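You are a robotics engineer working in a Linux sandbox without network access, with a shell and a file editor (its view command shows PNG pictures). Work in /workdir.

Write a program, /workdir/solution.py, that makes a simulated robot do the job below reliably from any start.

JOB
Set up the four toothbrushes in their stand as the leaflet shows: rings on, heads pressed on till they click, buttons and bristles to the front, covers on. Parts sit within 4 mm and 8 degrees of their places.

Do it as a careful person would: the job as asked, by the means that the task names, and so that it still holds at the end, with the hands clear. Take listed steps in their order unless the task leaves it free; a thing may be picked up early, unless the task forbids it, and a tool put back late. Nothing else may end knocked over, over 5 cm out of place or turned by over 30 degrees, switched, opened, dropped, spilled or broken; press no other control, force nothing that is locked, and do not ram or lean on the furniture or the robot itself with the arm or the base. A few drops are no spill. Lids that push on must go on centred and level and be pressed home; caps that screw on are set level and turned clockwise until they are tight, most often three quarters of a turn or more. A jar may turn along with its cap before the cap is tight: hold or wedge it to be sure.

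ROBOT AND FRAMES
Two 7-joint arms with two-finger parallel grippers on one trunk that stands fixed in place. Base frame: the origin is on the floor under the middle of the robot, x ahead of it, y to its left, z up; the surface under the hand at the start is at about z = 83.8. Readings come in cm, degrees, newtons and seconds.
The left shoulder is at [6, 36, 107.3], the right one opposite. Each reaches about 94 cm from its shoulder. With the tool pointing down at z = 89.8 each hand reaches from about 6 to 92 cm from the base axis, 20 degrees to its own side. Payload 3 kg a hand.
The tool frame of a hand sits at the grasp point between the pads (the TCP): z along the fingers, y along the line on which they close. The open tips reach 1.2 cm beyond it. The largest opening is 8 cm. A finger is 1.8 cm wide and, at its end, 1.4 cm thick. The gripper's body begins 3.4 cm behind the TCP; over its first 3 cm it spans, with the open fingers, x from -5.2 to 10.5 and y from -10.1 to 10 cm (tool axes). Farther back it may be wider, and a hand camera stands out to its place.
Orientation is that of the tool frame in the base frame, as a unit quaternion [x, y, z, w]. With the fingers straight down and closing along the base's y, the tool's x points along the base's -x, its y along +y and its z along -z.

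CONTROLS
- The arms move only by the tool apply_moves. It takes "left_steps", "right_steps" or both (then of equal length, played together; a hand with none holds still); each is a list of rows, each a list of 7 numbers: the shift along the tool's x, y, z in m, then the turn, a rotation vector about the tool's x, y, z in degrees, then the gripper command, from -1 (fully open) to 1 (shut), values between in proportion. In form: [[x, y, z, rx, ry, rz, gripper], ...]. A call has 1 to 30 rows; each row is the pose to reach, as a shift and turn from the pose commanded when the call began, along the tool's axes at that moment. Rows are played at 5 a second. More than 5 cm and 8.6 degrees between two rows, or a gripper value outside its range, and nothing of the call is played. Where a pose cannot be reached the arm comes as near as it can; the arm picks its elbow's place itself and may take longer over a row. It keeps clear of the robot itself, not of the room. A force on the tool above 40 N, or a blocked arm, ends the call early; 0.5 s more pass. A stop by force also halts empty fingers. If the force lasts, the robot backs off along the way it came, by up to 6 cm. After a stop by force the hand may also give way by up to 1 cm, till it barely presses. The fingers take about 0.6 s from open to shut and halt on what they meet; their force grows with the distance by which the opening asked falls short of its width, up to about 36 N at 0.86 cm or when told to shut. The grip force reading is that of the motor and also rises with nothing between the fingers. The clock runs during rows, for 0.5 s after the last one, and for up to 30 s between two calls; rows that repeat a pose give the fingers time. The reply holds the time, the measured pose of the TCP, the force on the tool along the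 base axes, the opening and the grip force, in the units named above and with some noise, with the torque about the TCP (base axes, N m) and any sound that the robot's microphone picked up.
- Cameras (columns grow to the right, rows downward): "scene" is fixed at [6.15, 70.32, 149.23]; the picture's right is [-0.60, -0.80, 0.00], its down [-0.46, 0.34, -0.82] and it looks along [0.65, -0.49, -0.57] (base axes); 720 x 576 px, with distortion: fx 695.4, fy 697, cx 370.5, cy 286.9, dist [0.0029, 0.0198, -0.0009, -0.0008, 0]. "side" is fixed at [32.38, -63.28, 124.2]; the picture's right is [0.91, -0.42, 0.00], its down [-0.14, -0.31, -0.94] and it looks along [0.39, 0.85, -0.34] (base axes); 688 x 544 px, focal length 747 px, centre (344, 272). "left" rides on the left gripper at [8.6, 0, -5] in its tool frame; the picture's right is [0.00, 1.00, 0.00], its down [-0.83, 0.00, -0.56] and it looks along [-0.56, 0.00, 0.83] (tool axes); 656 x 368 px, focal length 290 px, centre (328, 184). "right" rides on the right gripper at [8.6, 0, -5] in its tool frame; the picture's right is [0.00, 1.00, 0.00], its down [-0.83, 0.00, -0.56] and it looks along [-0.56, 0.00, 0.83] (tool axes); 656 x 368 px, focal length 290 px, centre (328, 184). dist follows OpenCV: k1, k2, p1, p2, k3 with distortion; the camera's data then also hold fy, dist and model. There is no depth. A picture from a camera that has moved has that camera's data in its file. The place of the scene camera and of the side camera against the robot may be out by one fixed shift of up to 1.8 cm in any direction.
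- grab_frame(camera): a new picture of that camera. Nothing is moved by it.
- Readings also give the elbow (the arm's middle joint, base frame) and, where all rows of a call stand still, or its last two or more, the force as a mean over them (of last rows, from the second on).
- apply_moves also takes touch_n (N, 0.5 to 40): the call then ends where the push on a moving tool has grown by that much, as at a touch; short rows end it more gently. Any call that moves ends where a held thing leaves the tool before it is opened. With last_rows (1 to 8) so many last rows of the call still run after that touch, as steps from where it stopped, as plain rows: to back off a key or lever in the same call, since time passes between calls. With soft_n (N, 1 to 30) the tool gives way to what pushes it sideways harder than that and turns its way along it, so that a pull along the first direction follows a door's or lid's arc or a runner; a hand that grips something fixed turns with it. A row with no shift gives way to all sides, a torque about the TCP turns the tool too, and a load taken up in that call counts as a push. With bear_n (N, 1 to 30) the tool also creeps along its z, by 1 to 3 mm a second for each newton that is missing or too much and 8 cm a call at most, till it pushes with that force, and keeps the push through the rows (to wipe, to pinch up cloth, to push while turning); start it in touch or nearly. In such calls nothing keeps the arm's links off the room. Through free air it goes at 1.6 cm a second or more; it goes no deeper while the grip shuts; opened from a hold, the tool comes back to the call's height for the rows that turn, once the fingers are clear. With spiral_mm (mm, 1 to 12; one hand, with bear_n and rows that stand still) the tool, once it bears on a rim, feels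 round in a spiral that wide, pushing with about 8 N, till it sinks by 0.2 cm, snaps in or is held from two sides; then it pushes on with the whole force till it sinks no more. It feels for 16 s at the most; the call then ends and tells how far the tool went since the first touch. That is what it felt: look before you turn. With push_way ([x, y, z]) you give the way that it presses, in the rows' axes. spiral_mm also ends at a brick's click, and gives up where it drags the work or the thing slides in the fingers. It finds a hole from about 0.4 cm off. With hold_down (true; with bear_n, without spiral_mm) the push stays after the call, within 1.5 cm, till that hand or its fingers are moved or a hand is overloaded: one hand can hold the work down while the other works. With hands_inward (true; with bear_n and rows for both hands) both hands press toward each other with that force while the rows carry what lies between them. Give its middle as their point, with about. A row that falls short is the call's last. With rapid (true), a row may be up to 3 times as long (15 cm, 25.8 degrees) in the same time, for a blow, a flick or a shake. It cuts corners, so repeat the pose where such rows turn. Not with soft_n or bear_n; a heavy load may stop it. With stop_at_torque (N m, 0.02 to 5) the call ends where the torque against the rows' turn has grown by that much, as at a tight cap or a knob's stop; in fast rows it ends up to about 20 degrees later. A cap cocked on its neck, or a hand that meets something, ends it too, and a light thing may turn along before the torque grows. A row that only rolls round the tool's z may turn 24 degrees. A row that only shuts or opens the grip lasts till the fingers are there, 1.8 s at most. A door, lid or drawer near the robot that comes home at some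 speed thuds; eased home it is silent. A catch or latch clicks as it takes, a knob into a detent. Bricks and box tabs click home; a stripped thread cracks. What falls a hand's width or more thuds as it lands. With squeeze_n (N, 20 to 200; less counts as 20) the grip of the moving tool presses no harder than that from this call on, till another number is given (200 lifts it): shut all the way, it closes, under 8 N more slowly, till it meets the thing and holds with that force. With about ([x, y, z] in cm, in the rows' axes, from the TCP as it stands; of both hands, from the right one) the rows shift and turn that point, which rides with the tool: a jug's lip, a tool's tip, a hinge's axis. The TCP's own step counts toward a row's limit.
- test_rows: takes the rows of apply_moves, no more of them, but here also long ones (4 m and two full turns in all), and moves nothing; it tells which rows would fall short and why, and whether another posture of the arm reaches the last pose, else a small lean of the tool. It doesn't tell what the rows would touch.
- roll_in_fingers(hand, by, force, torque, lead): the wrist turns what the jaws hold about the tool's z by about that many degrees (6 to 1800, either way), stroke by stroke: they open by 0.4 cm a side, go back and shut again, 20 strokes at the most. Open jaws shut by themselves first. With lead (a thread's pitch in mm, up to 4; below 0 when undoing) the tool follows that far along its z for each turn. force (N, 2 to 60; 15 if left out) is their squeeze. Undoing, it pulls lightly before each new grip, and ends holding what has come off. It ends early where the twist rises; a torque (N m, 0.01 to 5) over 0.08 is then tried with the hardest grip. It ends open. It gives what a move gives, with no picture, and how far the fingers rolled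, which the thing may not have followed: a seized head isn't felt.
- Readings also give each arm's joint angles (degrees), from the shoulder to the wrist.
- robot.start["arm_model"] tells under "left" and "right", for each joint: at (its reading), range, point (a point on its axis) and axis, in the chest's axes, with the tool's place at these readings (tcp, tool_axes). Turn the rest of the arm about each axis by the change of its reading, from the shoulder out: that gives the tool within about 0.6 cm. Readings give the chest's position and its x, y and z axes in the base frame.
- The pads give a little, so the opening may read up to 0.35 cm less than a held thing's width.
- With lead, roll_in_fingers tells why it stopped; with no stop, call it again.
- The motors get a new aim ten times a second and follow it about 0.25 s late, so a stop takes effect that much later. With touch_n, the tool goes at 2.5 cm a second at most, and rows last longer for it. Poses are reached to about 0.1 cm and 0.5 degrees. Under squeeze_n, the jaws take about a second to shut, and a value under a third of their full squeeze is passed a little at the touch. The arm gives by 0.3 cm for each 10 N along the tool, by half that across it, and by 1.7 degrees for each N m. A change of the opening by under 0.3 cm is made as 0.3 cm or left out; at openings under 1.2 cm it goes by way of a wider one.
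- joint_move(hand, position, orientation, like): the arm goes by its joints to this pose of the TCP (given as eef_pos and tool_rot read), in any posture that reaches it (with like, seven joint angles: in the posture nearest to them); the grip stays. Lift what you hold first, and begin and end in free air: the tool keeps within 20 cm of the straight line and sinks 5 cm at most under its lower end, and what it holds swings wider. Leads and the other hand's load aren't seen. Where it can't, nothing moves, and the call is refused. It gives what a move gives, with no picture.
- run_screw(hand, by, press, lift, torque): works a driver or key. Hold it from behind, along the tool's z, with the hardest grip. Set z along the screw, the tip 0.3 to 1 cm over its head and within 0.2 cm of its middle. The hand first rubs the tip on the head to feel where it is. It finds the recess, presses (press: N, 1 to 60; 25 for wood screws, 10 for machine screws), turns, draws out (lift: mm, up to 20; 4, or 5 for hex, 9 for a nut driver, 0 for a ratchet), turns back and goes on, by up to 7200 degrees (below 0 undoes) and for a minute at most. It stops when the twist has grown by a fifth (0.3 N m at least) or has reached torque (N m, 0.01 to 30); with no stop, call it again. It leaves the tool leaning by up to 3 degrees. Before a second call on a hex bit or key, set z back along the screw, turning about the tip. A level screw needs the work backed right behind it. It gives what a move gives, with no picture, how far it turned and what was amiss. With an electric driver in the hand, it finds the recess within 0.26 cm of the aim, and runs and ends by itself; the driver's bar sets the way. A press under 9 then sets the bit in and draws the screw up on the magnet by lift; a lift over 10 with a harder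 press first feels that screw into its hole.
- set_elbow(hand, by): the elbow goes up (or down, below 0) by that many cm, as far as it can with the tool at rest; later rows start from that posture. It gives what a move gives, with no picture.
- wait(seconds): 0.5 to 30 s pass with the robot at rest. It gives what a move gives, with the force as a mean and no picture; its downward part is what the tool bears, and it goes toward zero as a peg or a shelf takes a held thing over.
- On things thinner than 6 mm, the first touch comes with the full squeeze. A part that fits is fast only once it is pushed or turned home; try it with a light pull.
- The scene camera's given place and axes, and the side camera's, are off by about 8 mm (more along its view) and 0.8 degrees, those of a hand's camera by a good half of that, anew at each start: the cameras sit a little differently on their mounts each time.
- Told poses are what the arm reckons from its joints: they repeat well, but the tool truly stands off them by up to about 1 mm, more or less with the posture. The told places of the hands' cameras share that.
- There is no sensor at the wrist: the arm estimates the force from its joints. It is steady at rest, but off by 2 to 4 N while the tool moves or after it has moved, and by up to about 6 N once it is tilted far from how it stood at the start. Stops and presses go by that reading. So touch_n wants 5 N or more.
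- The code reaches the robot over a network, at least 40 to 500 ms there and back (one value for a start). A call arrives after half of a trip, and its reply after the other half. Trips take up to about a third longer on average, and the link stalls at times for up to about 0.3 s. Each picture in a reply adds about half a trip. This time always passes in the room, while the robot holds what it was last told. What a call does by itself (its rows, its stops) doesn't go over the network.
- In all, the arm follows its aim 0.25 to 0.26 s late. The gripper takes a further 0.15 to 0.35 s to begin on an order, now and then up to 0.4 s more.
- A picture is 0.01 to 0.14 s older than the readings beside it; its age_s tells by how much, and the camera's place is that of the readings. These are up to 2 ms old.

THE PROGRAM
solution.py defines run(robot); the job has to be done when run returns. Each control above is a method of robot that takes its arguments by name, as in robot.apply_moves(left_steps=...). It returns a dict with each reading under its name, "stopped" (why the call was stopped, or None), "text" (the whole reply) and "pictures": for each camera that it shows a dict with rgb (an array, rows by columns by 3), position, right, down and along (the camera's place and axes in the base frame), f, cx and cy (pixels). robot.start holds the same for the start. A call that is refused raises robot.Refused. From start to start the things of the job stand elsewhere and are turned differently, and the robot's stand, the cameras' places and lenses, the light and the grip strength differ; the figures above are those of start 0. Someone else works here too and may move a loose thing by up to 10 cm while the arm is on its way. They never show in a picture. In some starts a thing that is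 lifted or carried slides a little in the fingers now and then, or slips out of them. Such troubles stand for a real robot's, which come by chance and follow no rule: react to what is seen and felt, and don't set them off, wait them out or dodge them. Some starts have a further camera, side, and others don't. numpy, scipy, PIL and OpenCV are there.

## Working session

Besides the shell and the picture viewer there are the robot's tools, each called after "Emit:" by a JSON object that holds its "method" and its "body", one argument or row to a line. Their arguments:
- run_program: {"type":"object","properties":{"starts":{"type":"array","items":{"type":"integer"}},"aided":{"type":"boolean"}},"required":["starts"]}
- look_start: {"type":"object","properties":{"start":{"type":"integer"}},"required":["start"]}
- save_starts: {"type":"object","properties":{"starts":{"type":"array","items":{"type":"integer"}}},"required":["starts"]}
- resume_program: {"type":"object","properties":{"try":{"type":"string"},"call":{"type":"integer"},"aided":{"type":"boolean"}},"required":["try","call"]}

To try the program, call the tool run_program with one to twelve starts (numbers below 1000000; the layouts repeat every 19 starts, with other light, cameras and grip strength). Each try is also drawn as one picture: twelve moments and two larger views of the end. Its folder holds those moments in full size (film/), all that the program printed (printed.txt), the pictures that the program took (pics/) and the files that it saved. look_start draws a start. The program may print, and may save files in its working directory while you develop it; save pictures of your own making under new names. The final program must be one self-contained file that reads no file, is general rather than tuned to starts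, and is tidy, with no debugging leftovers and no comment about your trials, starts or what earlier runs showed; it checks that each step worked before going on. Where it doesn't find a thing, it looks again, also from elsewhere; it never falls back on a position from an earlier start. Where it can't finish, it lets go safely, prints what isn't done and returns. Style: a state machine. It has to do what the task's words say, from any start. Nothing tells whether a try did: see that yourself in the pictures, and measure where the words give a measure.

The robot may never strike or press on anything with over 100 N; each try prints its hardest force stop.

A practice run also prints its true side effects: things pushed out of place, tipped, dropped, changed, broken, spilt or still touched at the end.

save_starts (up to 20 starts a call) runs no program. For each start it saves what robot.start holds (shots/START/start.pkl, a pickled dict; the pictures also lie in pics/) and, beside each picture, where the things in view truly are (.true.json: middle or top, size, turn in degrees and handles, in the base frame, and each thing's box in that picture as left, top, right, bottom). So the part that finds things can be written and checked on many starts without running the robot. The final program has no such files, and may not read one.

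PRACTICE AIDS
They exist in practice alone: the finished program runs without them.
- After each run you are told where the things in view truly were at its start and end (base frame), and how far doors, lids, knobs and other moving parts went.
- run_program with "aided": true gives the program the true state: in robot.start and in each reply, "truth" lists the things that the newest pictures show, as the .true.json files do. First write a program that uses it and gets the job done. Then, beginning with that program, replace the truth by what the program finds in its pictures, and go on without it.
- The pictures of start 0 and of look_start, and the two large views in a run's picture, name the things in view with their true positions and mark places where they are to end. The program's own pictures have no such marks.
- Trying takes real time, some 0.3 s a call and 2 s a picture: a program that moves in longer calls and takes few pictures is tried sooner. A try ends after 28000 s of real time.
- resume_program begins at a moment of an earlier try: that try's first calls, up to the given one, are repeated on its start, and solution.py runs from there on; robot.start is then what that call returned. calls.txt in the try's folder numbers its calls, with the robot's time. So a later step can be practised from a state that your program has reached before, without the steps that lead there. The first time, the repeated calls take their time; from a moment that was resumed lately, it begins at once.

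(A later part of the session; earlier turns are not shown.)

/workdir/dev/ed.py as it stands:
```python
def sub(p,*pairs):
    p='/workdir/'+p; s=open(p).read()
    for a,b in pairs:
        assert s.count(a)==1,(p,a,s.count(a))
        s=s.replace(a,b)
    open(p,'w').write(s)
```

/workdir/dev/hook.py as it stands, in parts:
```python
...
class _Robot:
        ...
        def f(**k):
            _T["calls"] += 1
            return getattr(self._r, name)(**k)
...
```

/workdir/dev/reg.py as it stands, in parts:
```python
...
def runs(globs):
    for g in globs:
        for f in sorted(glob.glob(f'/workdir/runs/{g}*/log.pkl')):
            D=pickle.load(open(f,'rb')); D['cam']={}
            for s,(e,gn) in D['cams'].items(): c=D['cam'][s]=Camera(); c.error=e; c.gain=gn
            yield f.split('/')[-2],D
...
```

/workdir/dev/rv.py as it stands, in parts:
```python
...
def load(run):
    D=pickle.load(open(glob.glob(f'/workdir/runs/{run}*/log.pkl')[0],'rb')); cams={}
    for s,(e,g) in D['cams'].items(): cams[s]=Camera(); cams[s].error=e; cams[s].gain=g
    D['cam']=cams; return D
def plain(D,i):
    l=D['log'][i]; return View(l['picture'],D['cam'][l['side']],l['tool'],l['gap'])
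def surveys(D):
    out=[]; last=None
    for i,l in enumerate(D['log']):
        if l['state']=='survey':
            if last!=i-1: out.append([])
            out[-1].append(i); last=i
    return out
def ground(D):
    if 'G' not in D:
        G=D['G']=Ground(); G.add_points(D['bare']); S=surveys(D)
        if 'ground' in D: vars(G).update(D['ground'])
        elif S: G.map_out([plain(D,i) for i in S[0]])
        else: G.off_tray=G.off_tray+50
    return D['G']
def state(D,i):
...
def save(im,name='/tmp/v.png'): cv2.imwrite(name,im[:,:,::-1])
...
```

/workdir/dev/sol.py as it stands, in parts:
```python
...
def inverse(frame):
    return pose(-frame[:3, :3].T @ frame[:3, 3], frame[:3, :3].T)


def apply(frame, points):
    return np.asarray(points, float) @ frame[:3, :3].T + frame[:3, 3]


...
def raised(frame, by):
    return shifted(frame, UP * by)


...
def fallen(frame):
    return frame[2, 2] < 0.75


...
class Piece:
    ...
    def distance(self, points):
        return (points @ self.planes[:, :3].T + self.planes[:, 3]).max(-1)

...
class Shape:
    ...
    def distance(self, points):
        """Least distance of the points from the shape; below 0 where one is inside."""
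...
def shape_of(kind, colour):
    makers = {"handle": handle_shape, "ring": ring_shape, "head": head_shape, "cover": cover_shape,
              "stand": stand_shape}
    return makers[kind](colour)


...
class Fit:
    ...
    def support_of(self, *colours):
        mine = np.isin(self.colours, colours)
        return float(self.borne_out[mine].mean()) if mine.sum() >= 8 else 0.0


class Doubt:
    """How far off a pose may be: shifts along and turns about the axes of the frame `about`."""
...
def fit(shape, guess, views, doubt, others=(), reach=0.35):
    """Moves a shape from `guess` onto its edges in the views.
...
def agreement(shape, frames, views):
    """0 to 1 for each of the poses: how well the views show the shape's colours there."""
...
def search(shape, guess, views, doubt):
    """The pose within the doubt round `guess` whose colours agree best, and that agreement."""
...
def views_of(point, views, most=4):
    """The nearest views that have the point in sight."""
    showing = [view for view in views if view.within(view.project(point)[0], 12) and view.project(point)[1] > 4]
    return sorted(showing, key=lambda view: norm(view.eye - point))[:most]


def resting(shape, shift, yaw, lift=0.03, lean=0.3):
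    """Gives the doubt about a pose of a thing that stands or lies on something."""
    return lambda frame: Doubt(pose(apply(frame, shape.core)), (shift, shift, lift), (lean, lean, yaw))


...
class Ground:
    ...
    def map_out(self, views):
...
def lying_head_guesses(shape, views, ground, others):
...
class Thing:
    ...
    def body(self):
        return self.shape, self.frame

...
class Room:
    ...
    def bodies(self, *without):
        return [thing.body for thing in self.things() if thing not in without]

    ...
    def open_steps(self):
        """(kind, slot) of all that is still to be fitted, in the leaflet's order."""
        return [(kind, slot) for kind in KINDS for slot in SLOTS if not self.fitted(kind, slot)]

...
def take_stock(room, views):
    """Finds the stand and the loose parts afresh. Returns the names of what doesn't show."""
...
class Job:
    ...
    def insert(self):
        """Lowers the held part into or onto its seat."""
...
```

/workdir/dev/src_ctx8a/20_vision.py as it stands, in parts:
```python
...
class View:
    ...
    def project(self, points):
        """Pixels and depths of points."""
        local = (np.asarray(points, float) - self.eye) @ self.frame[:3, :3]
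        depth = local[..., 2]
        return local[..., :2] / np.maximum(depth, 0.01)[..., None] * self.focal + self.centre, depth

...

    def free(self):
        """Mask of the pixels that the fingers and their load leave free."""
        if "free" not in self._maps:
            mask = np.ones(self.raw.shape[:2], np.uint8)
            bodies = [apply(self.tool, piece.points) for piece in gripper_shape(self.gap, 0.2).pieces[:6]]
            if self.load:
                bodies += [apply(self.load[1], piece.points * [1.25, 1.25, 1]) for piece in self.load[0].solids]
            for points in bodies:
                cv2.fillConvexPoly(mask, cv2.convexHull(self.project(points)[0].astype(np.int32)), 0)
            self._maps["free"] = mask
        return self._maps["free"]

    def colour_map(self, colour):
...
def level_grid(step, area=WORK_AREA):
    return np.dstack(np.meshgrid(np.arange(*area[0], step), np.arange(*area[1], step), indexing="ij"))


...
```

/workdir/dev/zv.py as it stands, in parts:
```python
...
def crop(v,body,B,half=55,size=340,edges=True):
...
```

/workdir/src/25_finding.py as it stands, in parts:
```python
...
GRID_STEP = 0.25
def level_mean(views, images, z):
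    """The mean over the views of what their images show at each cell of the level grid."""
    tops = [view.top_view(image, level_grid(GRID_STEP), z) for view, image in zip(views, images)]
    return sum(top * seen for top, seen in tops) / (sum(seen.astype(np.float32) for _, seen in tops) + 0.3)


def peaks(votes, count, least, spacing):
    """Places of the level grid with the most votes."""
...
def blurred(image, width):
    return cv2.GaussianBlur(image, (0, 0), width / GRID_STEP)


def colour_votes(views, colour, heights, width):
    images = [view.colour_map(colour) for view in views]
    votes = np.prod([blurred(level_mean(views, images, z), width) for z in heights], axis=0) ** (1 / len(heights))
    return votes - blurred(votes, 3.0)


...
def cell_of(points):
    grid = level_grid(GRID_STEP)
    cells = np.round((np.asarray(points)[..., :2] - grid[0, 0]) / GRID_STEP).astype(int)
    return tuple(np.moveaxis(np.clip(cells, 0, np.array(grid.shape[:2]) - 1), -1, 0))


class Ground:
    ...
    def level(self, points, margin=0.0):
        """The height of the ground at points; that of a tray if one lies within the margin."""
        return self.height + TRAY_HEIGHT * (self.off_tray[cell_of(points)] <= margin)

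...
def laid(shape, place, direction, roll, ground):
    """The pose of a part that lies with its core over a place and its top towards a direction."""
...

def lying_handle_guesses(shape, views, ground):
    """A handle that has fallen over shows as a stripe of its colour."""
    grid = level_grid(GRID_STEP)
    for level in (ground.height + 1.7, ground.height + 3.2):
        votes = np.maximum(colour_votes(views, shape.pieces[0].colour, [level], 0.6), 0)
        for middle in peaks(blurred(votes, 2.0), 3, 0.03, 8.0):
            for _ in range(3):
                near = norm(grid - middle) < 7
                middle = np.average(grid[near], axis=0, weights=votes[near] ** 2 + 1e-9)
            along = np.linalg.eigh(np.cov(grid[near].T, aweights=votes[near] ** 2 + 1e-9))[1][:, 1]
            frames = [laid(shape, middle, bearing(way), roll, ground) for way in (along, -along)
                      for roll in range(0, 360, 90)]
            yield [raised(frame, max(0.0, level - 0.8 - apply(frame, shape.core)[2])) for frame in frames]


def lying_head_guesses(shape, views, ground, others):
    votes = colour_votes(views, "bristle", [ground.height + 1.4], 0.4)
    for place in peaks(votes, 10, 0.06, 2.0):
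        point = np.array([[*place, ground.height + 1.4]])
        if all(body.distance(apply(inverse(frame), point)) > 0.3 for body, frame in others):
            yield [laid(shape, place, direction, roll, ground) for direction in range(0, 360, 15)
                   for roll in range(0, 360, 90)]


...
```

```bash
cd /workdir; export OMP_NUM_THREADS=1; python3 - <<'E'
import sys; sys.path.insert(0,'dev')
from ed import sub
sub('src/20_vision.py',
('''    def free(self):
        """Mask of the pixels that the fingers and their load leave free."""
        if "free" not in self._maps:
            mask = np.ones(self.raw.shape[:2], np.uint8)
            bodies''','''    def outside(self, hulls):
        """Mask of the pixels in which none of these convex bodies shows. Each is given by its corners."""
        mask = np.ones(self.raw.shape[:2], np.uint8)
        for points in hulls:
            pixels, depth = self.project(points)
            if depth.max() > 1:
                cv2.fillConvexPoly(mask, cv2.convexHull(pixels.clip(-4000, 4000).astype(np.int32)), 0)
        return mask

    def free(self):
        """Mask of the pixels that the fingers and their load leave free."""
        if "free" not in self._maps:
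            bodies'''),
('''            for points in bodies:
                cv2.fillConvexPoly(mask, cv2.convexHull(self.project(points)[0].astype(np.int32)), 0)
            self._maps["free"] = mask
''','''            self._maps["free"] = self.outside(bodies)
'''))
sub('src/25_finding.py',
('''    votes = colour_votes(views, "bristle", [ground.height + 1.4], 0.4)
    for place in peaks(votes, 10, 0.06, 2.0):
        point = np.array([[*place, ground.height + 1.4]])
        if all(body.distance(apply(inverse(frame), point)) > 0.3 for body, frame in others):
            yield [laid(shape, place, direction, roll, ground) for direction in range(0, 360, 15)
                   for roll in range(0, 360, 90)]
''','''    """A head that has fallen over shows as a blue spot that belongs to no other thing."""
    blue = [apply(frame, piece.middle + 1.25 * (piece.points - piece.middle)) for body, frame in others
            for piece in body.pieces if piece.colour in ("bristle", "blue")]
    masks = [view.outside(blue).astype(np.float32) for view in views]
    spots = [view.colour_map("bristle") * mask for view, mask in zip(views, masks)]
    levels = ground.height + np.arange(0.7, 5, 0.7)
    votes = np.array([blurred(level_mean(views, spots, z) / (level_mean(views, masks, z) + 0.2), 0.3) for z in levels])
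    votes[:, level_grid(GRID_STEP)[..., 0] < ground.edge] = 0
    for place in peaks(votes.max(0), 5, 0.15, 2.0):
        frames = [laid(shape, place, direction, roll, ground) for direction in range(0, 360, 15)
                  for roll in range(0, 360, 90)]
        yield propped(shape, frames, levels[votes.argmax(0)[cell_of(place)]] - 0.7)
'''),
('''            yield [raised(frame, max(0.0, level - 0.8 - apply(frame, shape.core)[2])) for frame in frames]
''','''            yield propped(shape, frames, level - 0.8)
'''),
('''def lying_handle_guesses(''','''def propped(shape, frames, level):
    """The poses, raised where the shape's core would lie under this level."""
    return [raised(frame, max(0.0, level - apply(frame, shape.core)[2])) for frame in frames]


def lying_handle_guesses('''))
E
python3 dev/build.py; cat > dev/lh.py <<'E'
"""lying-head search on logged surveys: lh.py run-globs"""
import sys; sys.path.insert(0,'/workdir/dev')
from reg import *
import copy,os
_d=sol.distinct
def spy(fits,count,least,shape,others):
    if shape is shape_of('head','bristle') and fits and fallen(fits[0].frame): print('      ',' '.join(f"{apply(f.frame,(0,0,3.6)).round(1)}{f.score:.2f}/{f.support:.2f}" for f in sorted(fits,key=lambda f:-f.score)[:3]))
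    return _d(fits,count,least,shape,others)
sol.distinct=spy
for name,D in runs(sys.argv[1:]):
    done=set()
    for S in surveys(D)[1:]:
        R,a,v=state(D,S[0]); R.ground=copy.copy(R.ground); key=(len(R.parts),len(R.open_steps()))
        if key in done or len(S)<13 and not os.environ.get('ALL') or R.open_steps()[-1:]==[] : continue
        done.add(key); t0=time.process_time()
        T={str(np.round(t['centre'],1))+str(t['tilt']) for i in S for t in D['log'][i]['truth'] if 'head' in t['name'] and t['tilt']>20}
        print(name,S[0],'true',T); miss=take_stock(R,[plain(D,i) for i in S[:12]]); print('       missing',miss,'cpu%.0f'%(time.process_time()-t0),flush=True)
E
python3 dev/lh.py 029_start43 029_start48 029_start41 026_start0 022_start3 022_start0 2>&1 | cut -c1-200
```

```text
029_start43 59 true set()
       missing ['yellow ring'] cpu31
029_start43 87 true set()
       missing ['yellow ring'] cpu31
029_start43 138 true {'[73.3 15.7 85.1]84'}
       [71.9 15.8 85.1]0.36/0.54 [89.4  8.8 88.1]0.17/0.33 [90.2 12.  88.5]0.17/0.30
       missing ['yellow ring'] cpu43
029_start43 173 true {'[73.3 15.7 85.1]84'}
       [71.3 15.7 85.2]0.35/0.56 [89.1 12.2 88.4]0.21/0.35 [88.8  8.7 88.6]0.16/0.33
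       missing ['yellow ring'] cpu41
029_start48 82 true {'[76.  25.  87.8]84'}
       [75.9 18.9 88.5]0.38/0.50 [88.6 -8.6 88.6]0.18/0.38 [91.  -9.8 86.9]0.10/0.28
       missing [] cpu43
029_start48 113 true {'[76.  25.  87.8]84'}
       [77.7 24.2 88.5]0.35/0.51 [78.4 20.3 86. ]0.17/0.33 [88.6 -8.6 88.6]0.17/0.35
       missing ['head'] cpu42
029_start41 197 true set()
       [93.1 15.1 89.1]0.10/0.29 [94.4 17.1 86.8]0.10/0.26 [98.6  6.5 85.9]0.07/0.24
       missing ['head', 'cover'] cpu36
029_start41 228 true set()
       [96.2 15.3 87.2]0.15/0.31 [94.3 12.8 87.1]0.15/0.31 [95.4 14.2 86.1]0.13/0.27
       missing ['head', 'cover'] cpu39
026_start0 78 true set()
       missing [] cpu40
026_start0 143 true {'[69.5 10.3 84.6]91'}
       [68.7 13.1 85. ]0.26/0.52 [83.8  7.1 88.5]0.16/0.33 [97.4 17.2 85.3]0.00/0.00
       missing ['head'] cpu50
026_start0 172 true {'[69.5 10.1 84.6]91'}
       [64.7 13.1 84.6]0.24/0.51 [95.2 20.6 87.7]0.07/0.18 [97.6 17.2 85.3]0.00/0.00
       missing ['head', 'head'] cpu47
026_start0 198 true {'[69.5 10.1 84.6]91'}
       [69.3 12.5 85. ]0.28/0.53 [83.9  1.2 88.5]0.18/0.37 [83.9  4.8 88.5]0.12/0.35
       missing ['head', 'head'] cpu45
026_start0 331 true {'[69.5 10.1 84.6]91'}
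       [72.5 15.4 88.5]0.32/0.53 [69.5 12.3 85. ]0.26/0.52 [84.   7.  88.4]0.19/0.35
       missing ['head', 'head', 'cover'] cpu40
022_start3 18 true set()
       [66.9 25.  84.6]0.44/0.62 [84.9 -3.  89.4]0.17/0.31 [96.4 18.4 86.7]0.00/0.00
       missing ['head', 'cover'] cpu26
```

```bash
cd /workdir; export OMP_NUM_THREADS=1; cat > /tmp/b.py <<'E'
import sys; sys.path.insert(0,'/workdir/dev')
from reg import *
from zv import crop
import copy
run,i0=sys.argv[1],int(sys.argv[2]); D=load(run); R,a,v=state(D,i0); V=[plain(D,i) for i in range(i0,i0+12)]
R.ground=copy.copy(R.ground); R.ground.map_out(V); shape=shape_of('head','bristle'); O=R.bodies()
G=next(iter(lying_head_guesses(shape,V,R.ground,O))); W=views_of(apply(G[0],shape.core),V); print([V.index(w)+i0 for w in W],apply(G[0],shape.core))
A=agreement(shape,np.array(G),W).reshape(24,4); print((A.T*100).round().astype(int))
da=resting(shape,0.5,6,lift=0.3,lean=5); res=[]
for k in np.argsort(-A.ravel())[:10]:
    fr,ag=search(shape,G[k],W,da(G[k])); d=da(fr); f=fit(shape,fr,W,Doubt(d.about,np.minimum(d.sizes[:3],.3),np.minimum(d.sizes[3:],10)),O)
    res.append(f); print(k//4*15,k%4*90,'%.2f'%ag,'sup %.2f white %.2f br %.2f ag %.2f'%(f.support,f.support_of('white'),f.support_of('bristle'),agreement(shape,f.frame[None],W)[0]),apply(f.frame,(0,0,3.6)).round(1),f.frame[:3,0].round(1))
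f=res[0]
def wm(w):
    u=copy.copy(w); u.raw=np.dstack([(w.colour_map('white')*255).astype(np.uint8)]*3); return u
save(np.vstack([np.hstack([crop(w,(shape,f.frame),O,half=60,size=260) for w in W]),np.hstack([crop(wm(w),(shape,f.frame),O,half=60,size=260,edges=False) for w in W])]))
E
python3 /tmp/b.py 029_start43 138
```

```text
[143, 142, 149, 141] [72.25 13.   85.2 ]
[[14 14 10  9 11 13 14 16 19 16 16 18 18 19 18 15 14 13 13 14 14 15 15 16]
 [52 50 48 46 45 46 50 56 59 60 59 58 58 57 59 62 67 68 67 60 56 55 54 53]
 [50 49 47 47 49 50 52 57 59 59 55 56 51 49 47 47 42 44 43 44 46 49 46 50]
 [55 54 56 57 64 71 70 68 66 64 61 57 54 51 46 41 38 37 39 43 46 49 50 52]]
75 270 0.73 sup 0.27 white 0.13 br 0.97 ag 0.61 [71.1 10.2 85.4] [ 1.  -0.3  0. ]
90 270 0.72 sup 0.25 white 0.10 br 1.00 ag 0.67 [71.6 10.  85.7] [ 1.  -0.1 -0. ]
255 90 0.72 sup 0.42 white 0.34 br 0.98 ag 0.65 [72.5 15.8 85. ] [ 1.  -0.2 -0. ]
105 270 0.73 sup 0.16 white 0.04 br 0.86 ag 0.69 [72.5 10.  86.1] [ 1.   0.2 -0. ]
270 90 0.72 sup 0.55 white 0.50 br 0.95 ag 0.67 [72.  15.8 85.1] [ 1.  -0.1 -0.1]
240 90 0.71 sup 0.44 white 0.37 br 0.90 ag 0.66 [72.9 15.8 85.1] [ 0.9 -0.4  0.1]
120 270 0.73 sup 0.14 white 0.02 br 0.84 ag 0.67 [73.  10.  85.9] [ 0.9  0.4 -0.2]
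135 270 0.70 sup 0.14 white 0.02 br 0.80 ag 0.64 [73.5 10.1 85.5] [ 0.8  0.6 -0.2]
60 270 0.71 sup 0.22 white 0.11 br 0.78 ag 0.67 [70.4 10.7 85.6] [ 0.9 -0.5  0. ]
225 90 0.67 sup 0.36 white 0.29 br 0.68 ag 0.63 [73.6 15.6 84.9] [ 0.8 -0.6 -0. ]
```

View /tmp/v.png

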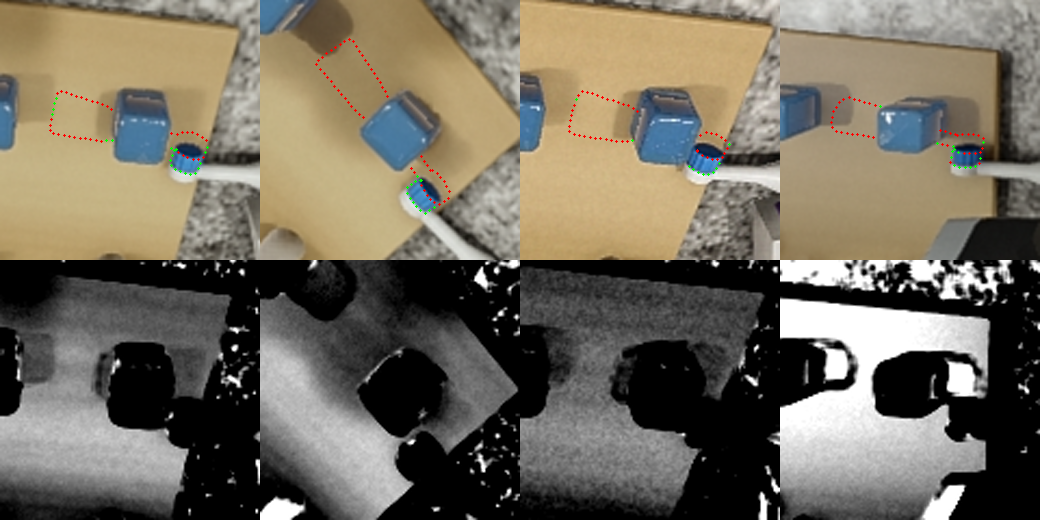

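```bash
cd /workdir && ls && ls dev src && wc -l src/* && cat dev/build.py
```

```text
dev
pics
runs
shots
solution.py
src
start0
view
dev:
__pycache__
at.py
build.py
cal0.py
cal00.py
cal005.pkl
cams0.pkl
colstat.py
dims.py
drop1.py
drop2.py
drop3.py
drops.txt
drops3.txt
ed.py
gm.py
heads.pkl
hook.py
lg.sh
lh.py
lib0.py
lib1.py
miss.py
mont.py
pix.pkl
pix.py
pr.sh
prep.pkl
prep.py
reg.py
resume.txt
rv.py
sol.py
src_ctx3
src_ctx4
src_ctx6a
src_ctx7a
src_ctx8a
stat.py
sv.py
t1.py
t2.py
t3.py
t4.py
t5.py
t6.py
t7.py
t8.py
truth.py
truth.txt
try_cal.py
util.py
verbose.py
zv.py

src:
00_head.py
10_shapes.py
20_vision.py
25_finding.py
30_arm.py
40_room.py
45_stock.py
50_job.py
   112 src/00_head.py
   199 src/10_shapes.py
   411 src/20_vision.py
   307 src/25_finding.py
   187 src/30_arm.py
   563 src/40_room.py
   132 src/45_stock.py
   418 src/50_job.py
  2329 total
import glob,sys
src=''.join(open(f).read() for f in sorted(glob.glob('/workdir/src/*.py')))
open('/workdir/dev/sol.py','w').write(src)
if len(sys.argv)>1:
    open('/workdir/solution.py','w').write(src+''.join('\n\n'+open(f).read() for f in sys.argv[1:] if f!='final'))
```

```bash
cd /workdir && python3 dev/build.py final && cat src/00_head.py src/10_shapes.py
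```

```text
"""Sets up four electric toothbrushes in their stand: handles, rings, heads, covers.

Lengths are in cm and angles in degrees. Poses are 4 x 4 matrices. The frame of a part has
its origin in the middle of its foot, z up its axis and x towards its front.
"""
import collections
import dataclasses
import functools
import itertools
import math

import cv2
import numpy as np
from scipy.optimize import least_squares, linear_sum_assignment
from scipy.sparse import coo_matrix, csgraph
from scipy.spatial import ConvexHull, KDTree
from scipy.spatial.transform import Rotation

UP = np.array([0.0, 0.0, 1.0])


# --------------------------------------------------------------------------- poses

def pose(position=(0, 0, 0), rotation=None):
    result = np.eye(4)
    result[:3, 3] = position
    if rotation is not None:
        result[:3, :3] = rotation
    return result


def turn(vector):
    return Rotation.from_rotvec(vector, degrees=True).as_matrix()


def turn_vector(rotation):
    return Rotation.from_matrix(rotation[:3, :3]).as_rotvec(degrees=True)


def upright(position, yaw=0.0):
    return pose(position, turn(UP * yaw))


def inverse(frame):
    return pose(-frame[:3, :3].T @ frame[:3, 3], frame[:3, :3].T)


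def apply(frame, points):
    return np.asarray(points, float) @ frame[:3, :3].T + frame[:3, 3]


def shifted(frame, by):
    return pose(frame[:3, 3] + by, frame[:3, :3])


def raised(frame, by):
    return shifted(frame, UP * by)


def spun(frame, angle):
    """The pose turned about the upright line through its origin."""
    return pose(frame[:3, 3], turn(UP * angle) @ frame[:3, :3])


def norm(vector):
    return np.linalg.norm(vector, axis=-1)


def wrap(angle, period=360.0):
    return (angle + period / 2) % period - period / 2


def bearing(vector):
    return math.degrees(math.atan2(vector[1], vector[0]))


def angle_between(first, second):
    return math.degrees(math.atan2(norm(np.cross(first, second)), first @ second))


def heading(angle):
    return np.array([math.cos(math.radians(angle)), math.sin(math.radians(angle)), 0.0])


def yaw_of(frame):
    return bearing(frame[:3, 0])


def fallen(frame):
    return frame[2, 2] < 0.75


def levelled(frame, height=0.0):
    """The upright pose that has the same yaw, and the same point at this height up its axis."""
    return upright(apply(frame, (0, 0, height)) - UP * height, yaw_of(frame))


def apart(first, second):
    """Distance and angle between two poses."""
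    return norm(first[:3, 3] - second[:3, 3]), norm(turn_vector(inverse(first) @ second))


def tool_pose(position, azimuth, pitch=0.0):
    """Fingers down, raised by `pitch` towards `azimuth`; the hand's camera is behind them."""
    along = heading(azimuth) * math.sin(math.radians(pitch)) - UP * math.cos(math.radians(pitch))
    closing = heading(azimuth + 90)
    return pose(position, np.column_stack([np.cross(closing, along), closing, along]))


def ramp(value, low, high):
    return np.clip((value - low) / (high - low), 0.0, 1.0)


# --------------------------------------------------------------------------- shapes

class Piece:
    """A convex body of one colour. A `skin` is only seen; it is no obstacle."""

    def __init__(self, colour, points, skin=False):
        hull = ConvexHull(points)
        self.colour = colour
        self.skin = skin
        self.points = hull.points[hull.vertices]
        self.planes = np.unique(hull.equations.round(6), axis=0)
        self.middle = (self.points.min(0) + self.points.max(0)) / 2
        self.half = self.points.max(0) - self.middle
        self.radius = norm(self.points - self.middle).max()
        self.faces = hull.points[hull.simplices]

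    def distance(self, points):
        return (points @ self.planes[:, :3].T + self.planes[:, 3]).max(-1)

    def entry(self, eye, rays):
        """How far unit rays from `eye` go till they meet the piece; infinite if they miss."""
        found = np.full(len(rays), np.inf)
        near = norm(np.cross(rays, self.middle - eye)) < self.radius
        if near.any():
            slope = rays[near] @ self.planes[:, :3].T
            slope[np.abs(slope) < 1e-9] = 1e-9
            crossing = -(self.planes[:, :3] @ eye + self.planes[:, 3]) / slope
            first = np.where(slope < 0, crossing, 0.0).max(1)
            last = np.where(slope > 0, crossing, np.inf).min(1)
            found[near] = np.where(first < last, first, np.inf)
        return found

    def surface(self, step):
        """Points all over the piece, about `step` apart."""
        points = [self.points]
        for corners in self.faces:
            count = int(norm(corners - np.roll(corners, 1, 0)).max() / step) + 1
            shares = [(i, j, count - i - j) for i in range(count + 1) for j in range(count + 1 - i)]
            points.append(np.array(shares) @ corners / count)
        points = np.vstack(points)
        return points[np.unique(np.round(points / (0.6 * step)), axis=0, return_index=True)[1]]


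def circle(radius, z=0.0, count=32):
    angles = np.arange(count) * 2 * np.pi / count
    return np.column_stack([radius * np.cos(angles), radius * np.sin(angles), np.full(count, z)])


def lathe(*profile):
    """Round about z, through (height, radius) pairs."""
    return np.vstack([circle(radius, z) for z, radius in profile])


def disc(radius, back, front, y, z):
    """Round about a line along x."""
    return lathe((back, radius), (front, radius))[:, [2, 0, 1]] + [0, y, z]


def box(xs, ys, zs):
    return np.array(list(itertools.product(xs, ys, zs)), float)


def rounded_square(half, corner, z):
    rim = circle(corner, z, 16) @ turn(UP * 11.25).T
    return rim + np.sign(rim) * [half - corner, half - corner, 0]


class Shape:
    """Pieces; the first is the one by whose colour the thing is found."""

    def __init__(self, pieces, step=0.4):
        self.pieces = pieces
        self.solids = [piece for piece in pieces if not piece.skin]
        self.corners = np.vstack([piece.points for piece in self.solids])
        self.middle = (self.corners.min(0) + self.corners.max(0)) / 2
        self.core = pieces[0].middle
        self.step = step

    def cloud(self):
        return np.vstack([piece.surface(self.step) for piece in self.solids])

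    def samples(self):
        """For each colour, some points of the surface that show it, and their normals."""
        groups = {}
        for piece in self.pieces:
            points = piece.surface(piece.radius / 12)
            normals = piece.planes[(points @ piece.planes[:, :3].T + piece.planes[:, 3]).argmax(1), :3]
            bare = np.all([other.distance(points + 0.02 * normals) > 0 for other in self.pieces], axis=0)
            groups.setdefault(piece.colour, []).append(np.hstack([points, normals])[bare])
        groups = {colour: np.vstack(rows) for colour, rows in groups.items() if colour not in ("steel", "mouth")}
        return {colour: np.random.default_rng(0).permutation(rows)[:120].reshape(-1, 2, 3).swapaxes(0, 1)
                for colour, rows in groups.items()}

    def distance(self, points):
        """Least distance of the points from the shape; below 0 where one is inside."""
        least = np.inf
        for piece in self.solids:
            near = points[(np.abs(points - piece.middle) < piece.half + 2.5).all(1)]
            if len(near):
                least = min(least, piece.distance(near).min())
        return least


TRAY_HEIGHT = 0.8
STAND_HEIGHT = 3.6
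HOLE_PITCH, HOLE_PLACES = 5.0, (-7.5, -2.5, 2.5, 7.5)
HOLE_FLOOR = 0.9
SHOULDER = 12.0
COLLAR = 12.8
SHAFT_TIP = 14.9
RING_HEIGHT = 0.72
BRISTLE_HEIGHT = 6.5
COVER_HEIGHT = 2.5
COVER_SEAT = (0.33, 0.0, 5.0)
HANDLE_COLOURS = ("teal", "black", "pink", "purple")
RING_COLOURS = ("yellow", "red", "green", "orange")


def handle_shape(colour):
    return Shape([
        Piece(colour, lathe((0, 1.25), (0.3, 1.31), (10.0, 1.33), (SHOULDER, 1.24))),
        Piece("white", lathe((SHOULDER, 0.75), (COLLAR, 0.75))),
        Piece("steel", lathe((COLLAR, 0.23), (14.55, 0.23), (SHAFT_TIP, 0.14))),
        Piece("button", disc(0.49, 1.1, 1.38, 0, 8.7), skin=True),
        Piece("button", box((1.1, 1.38), (-0.2, 0.2), (5.0, 6.5)), skin=True)])


def ring_shape(colour):
    return Shape([
        Piece(colour, lathe((0, 1.25), (RING_HEIGHT, 1.25))),
        Piece("opening", lathe((RING_HEIGHT - 0.01, 0.82), (RING_HEIGHT + 0.01, 0.82)), skin=True)])


def head_shape(colour):
    return Shape([
        Piece(colour, disc(0.69, 0.27, 1.04, 0, BRISTLE_HEIGHT)),
        Piece("white", lathe((0, 0.89), (2.2, 0.76), (3.3, 0.42))),
        Piece("white", lathe((3.3, 0.42), (4.4, 0.37))),
        Piece("white", lathe((4.4, 0.37), (5.9, 0.3))),
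        Piece("white", disc(0.69, -0.3, 0.27, 0, BRISTLE_HEIGHT))], step=0.3)


def cover_shape(colour):
    return Shape([
        Piece(colour, np.vstack([
            rounded_square(1.11, 0.42, 0), rounded_square(1.14, 0.44, 0.2),
            rounded_square(1.14, 0.44, COVER_HEIGHT - 0.18), rounded_square(1.09, 0.38, COVER_HEIGHT - 0.05),
            rounded_square(0.96, 0.22, COVER_HEIGHT)])),
        Piece("mouth", np.vstack([rounded_square(0.95, 0.25, z) for z in (-0.01, 0.01)]), skin=True)])


def stand_shape(colour):
    pieces = [Piece(colour, box((-3.5, 3.5), (y - 2.9, y + 2.9), (0, STAND_HEIGHT))) for y in HOLE_PLACES]
    for y in HOLE_PLACES:
        mouth = lathe((STAND_HEIGHT, 1.43), (STAND_HEIGHT + 0.01, 1.43)) + [0, y, 0]
        pieces.append(Piece("hole", mouth, skin=True))
    shape = Shape(pieces, step=0.8)
    shape.core = shape.middle
    return shape


@functools.cache
def shape_of(kind, colour):
    makers = {"handle": handle_shape, "ring": ring_shape, "head": head_shape, "cover": cover_shape,
              "stand": stand_shape}
    return makers[kind](colour)


@functools.cache
def post_shape(radius, height):
    return Shape([Piece("wood", lathe((0, radius), (height, radius))[::2])], step=0.5)


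FINGER_TIP = 1.2
HAND_BODY = [
    Piece("hand", np.vstack([box((-2.2, 2.2), (-9.7, 9.7), (-3.4,)),
                             box((-2.7, 2.7), (-10.2, 10.2), (-4.2,)),
                             box((-3.2, 3.2), (-10.3, 10.3), (-10.0,))])),
    Piece("hand", box((-5.2, -2.5), (-3.5, 3.5), (-9.0, -4.4))),
    Piece("hand", np.vstack([box((7.2, 11.2), (-1.7, 1.7), (-8.2, -6.0)),
                             box((8.6, 10.0), (-1.7, 1.7), (-4.3,))])),
    Piece("hand", np.vstack([box((3.0,), (-1, 1), (-10.0, -8.0)), box((8.0,), (-1, 1), (-8.0, -6.0))])),
    Piece("hand", lathe((-26.0, 6.5), (-10.0, 6.5))[::2])]
HAND_CORNERS = np.vstack([piece.points for piece in HAND_BODY])


@functools.cache
def gripper_shape(gap, margin=0.0):
    """The hand at this opening, in the tool frame, with fingers stouter by `margin`."""
    half, wide = gap / 2, 0.9 + margin
    pad = box((-wide, wide), (half - margin, half + 1.4 + margin), (-0.65 - margin, FINGER_TIP + margin))
    shank = np.vstack([box((-wide, wide), (half + 0.7 - margin, half + 1.5 + margin), (-0.65,)),
                       box((-wide - 0.15, wide + 0.15), (half + 1.6 - margin, half + 2.7 + margin), (-2.3,))])
    root = box((-wide - 0.15, wide + 0.15), (half + 1.1, half + 2.7 + margin), (-3.5, -2.3))
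    fingers = [Piece("hand", part * [1, side, 1]) for side in (-1, 1) for part in (pad, shank, root)]
    return Shape(fingers + HAND_BODY)
```

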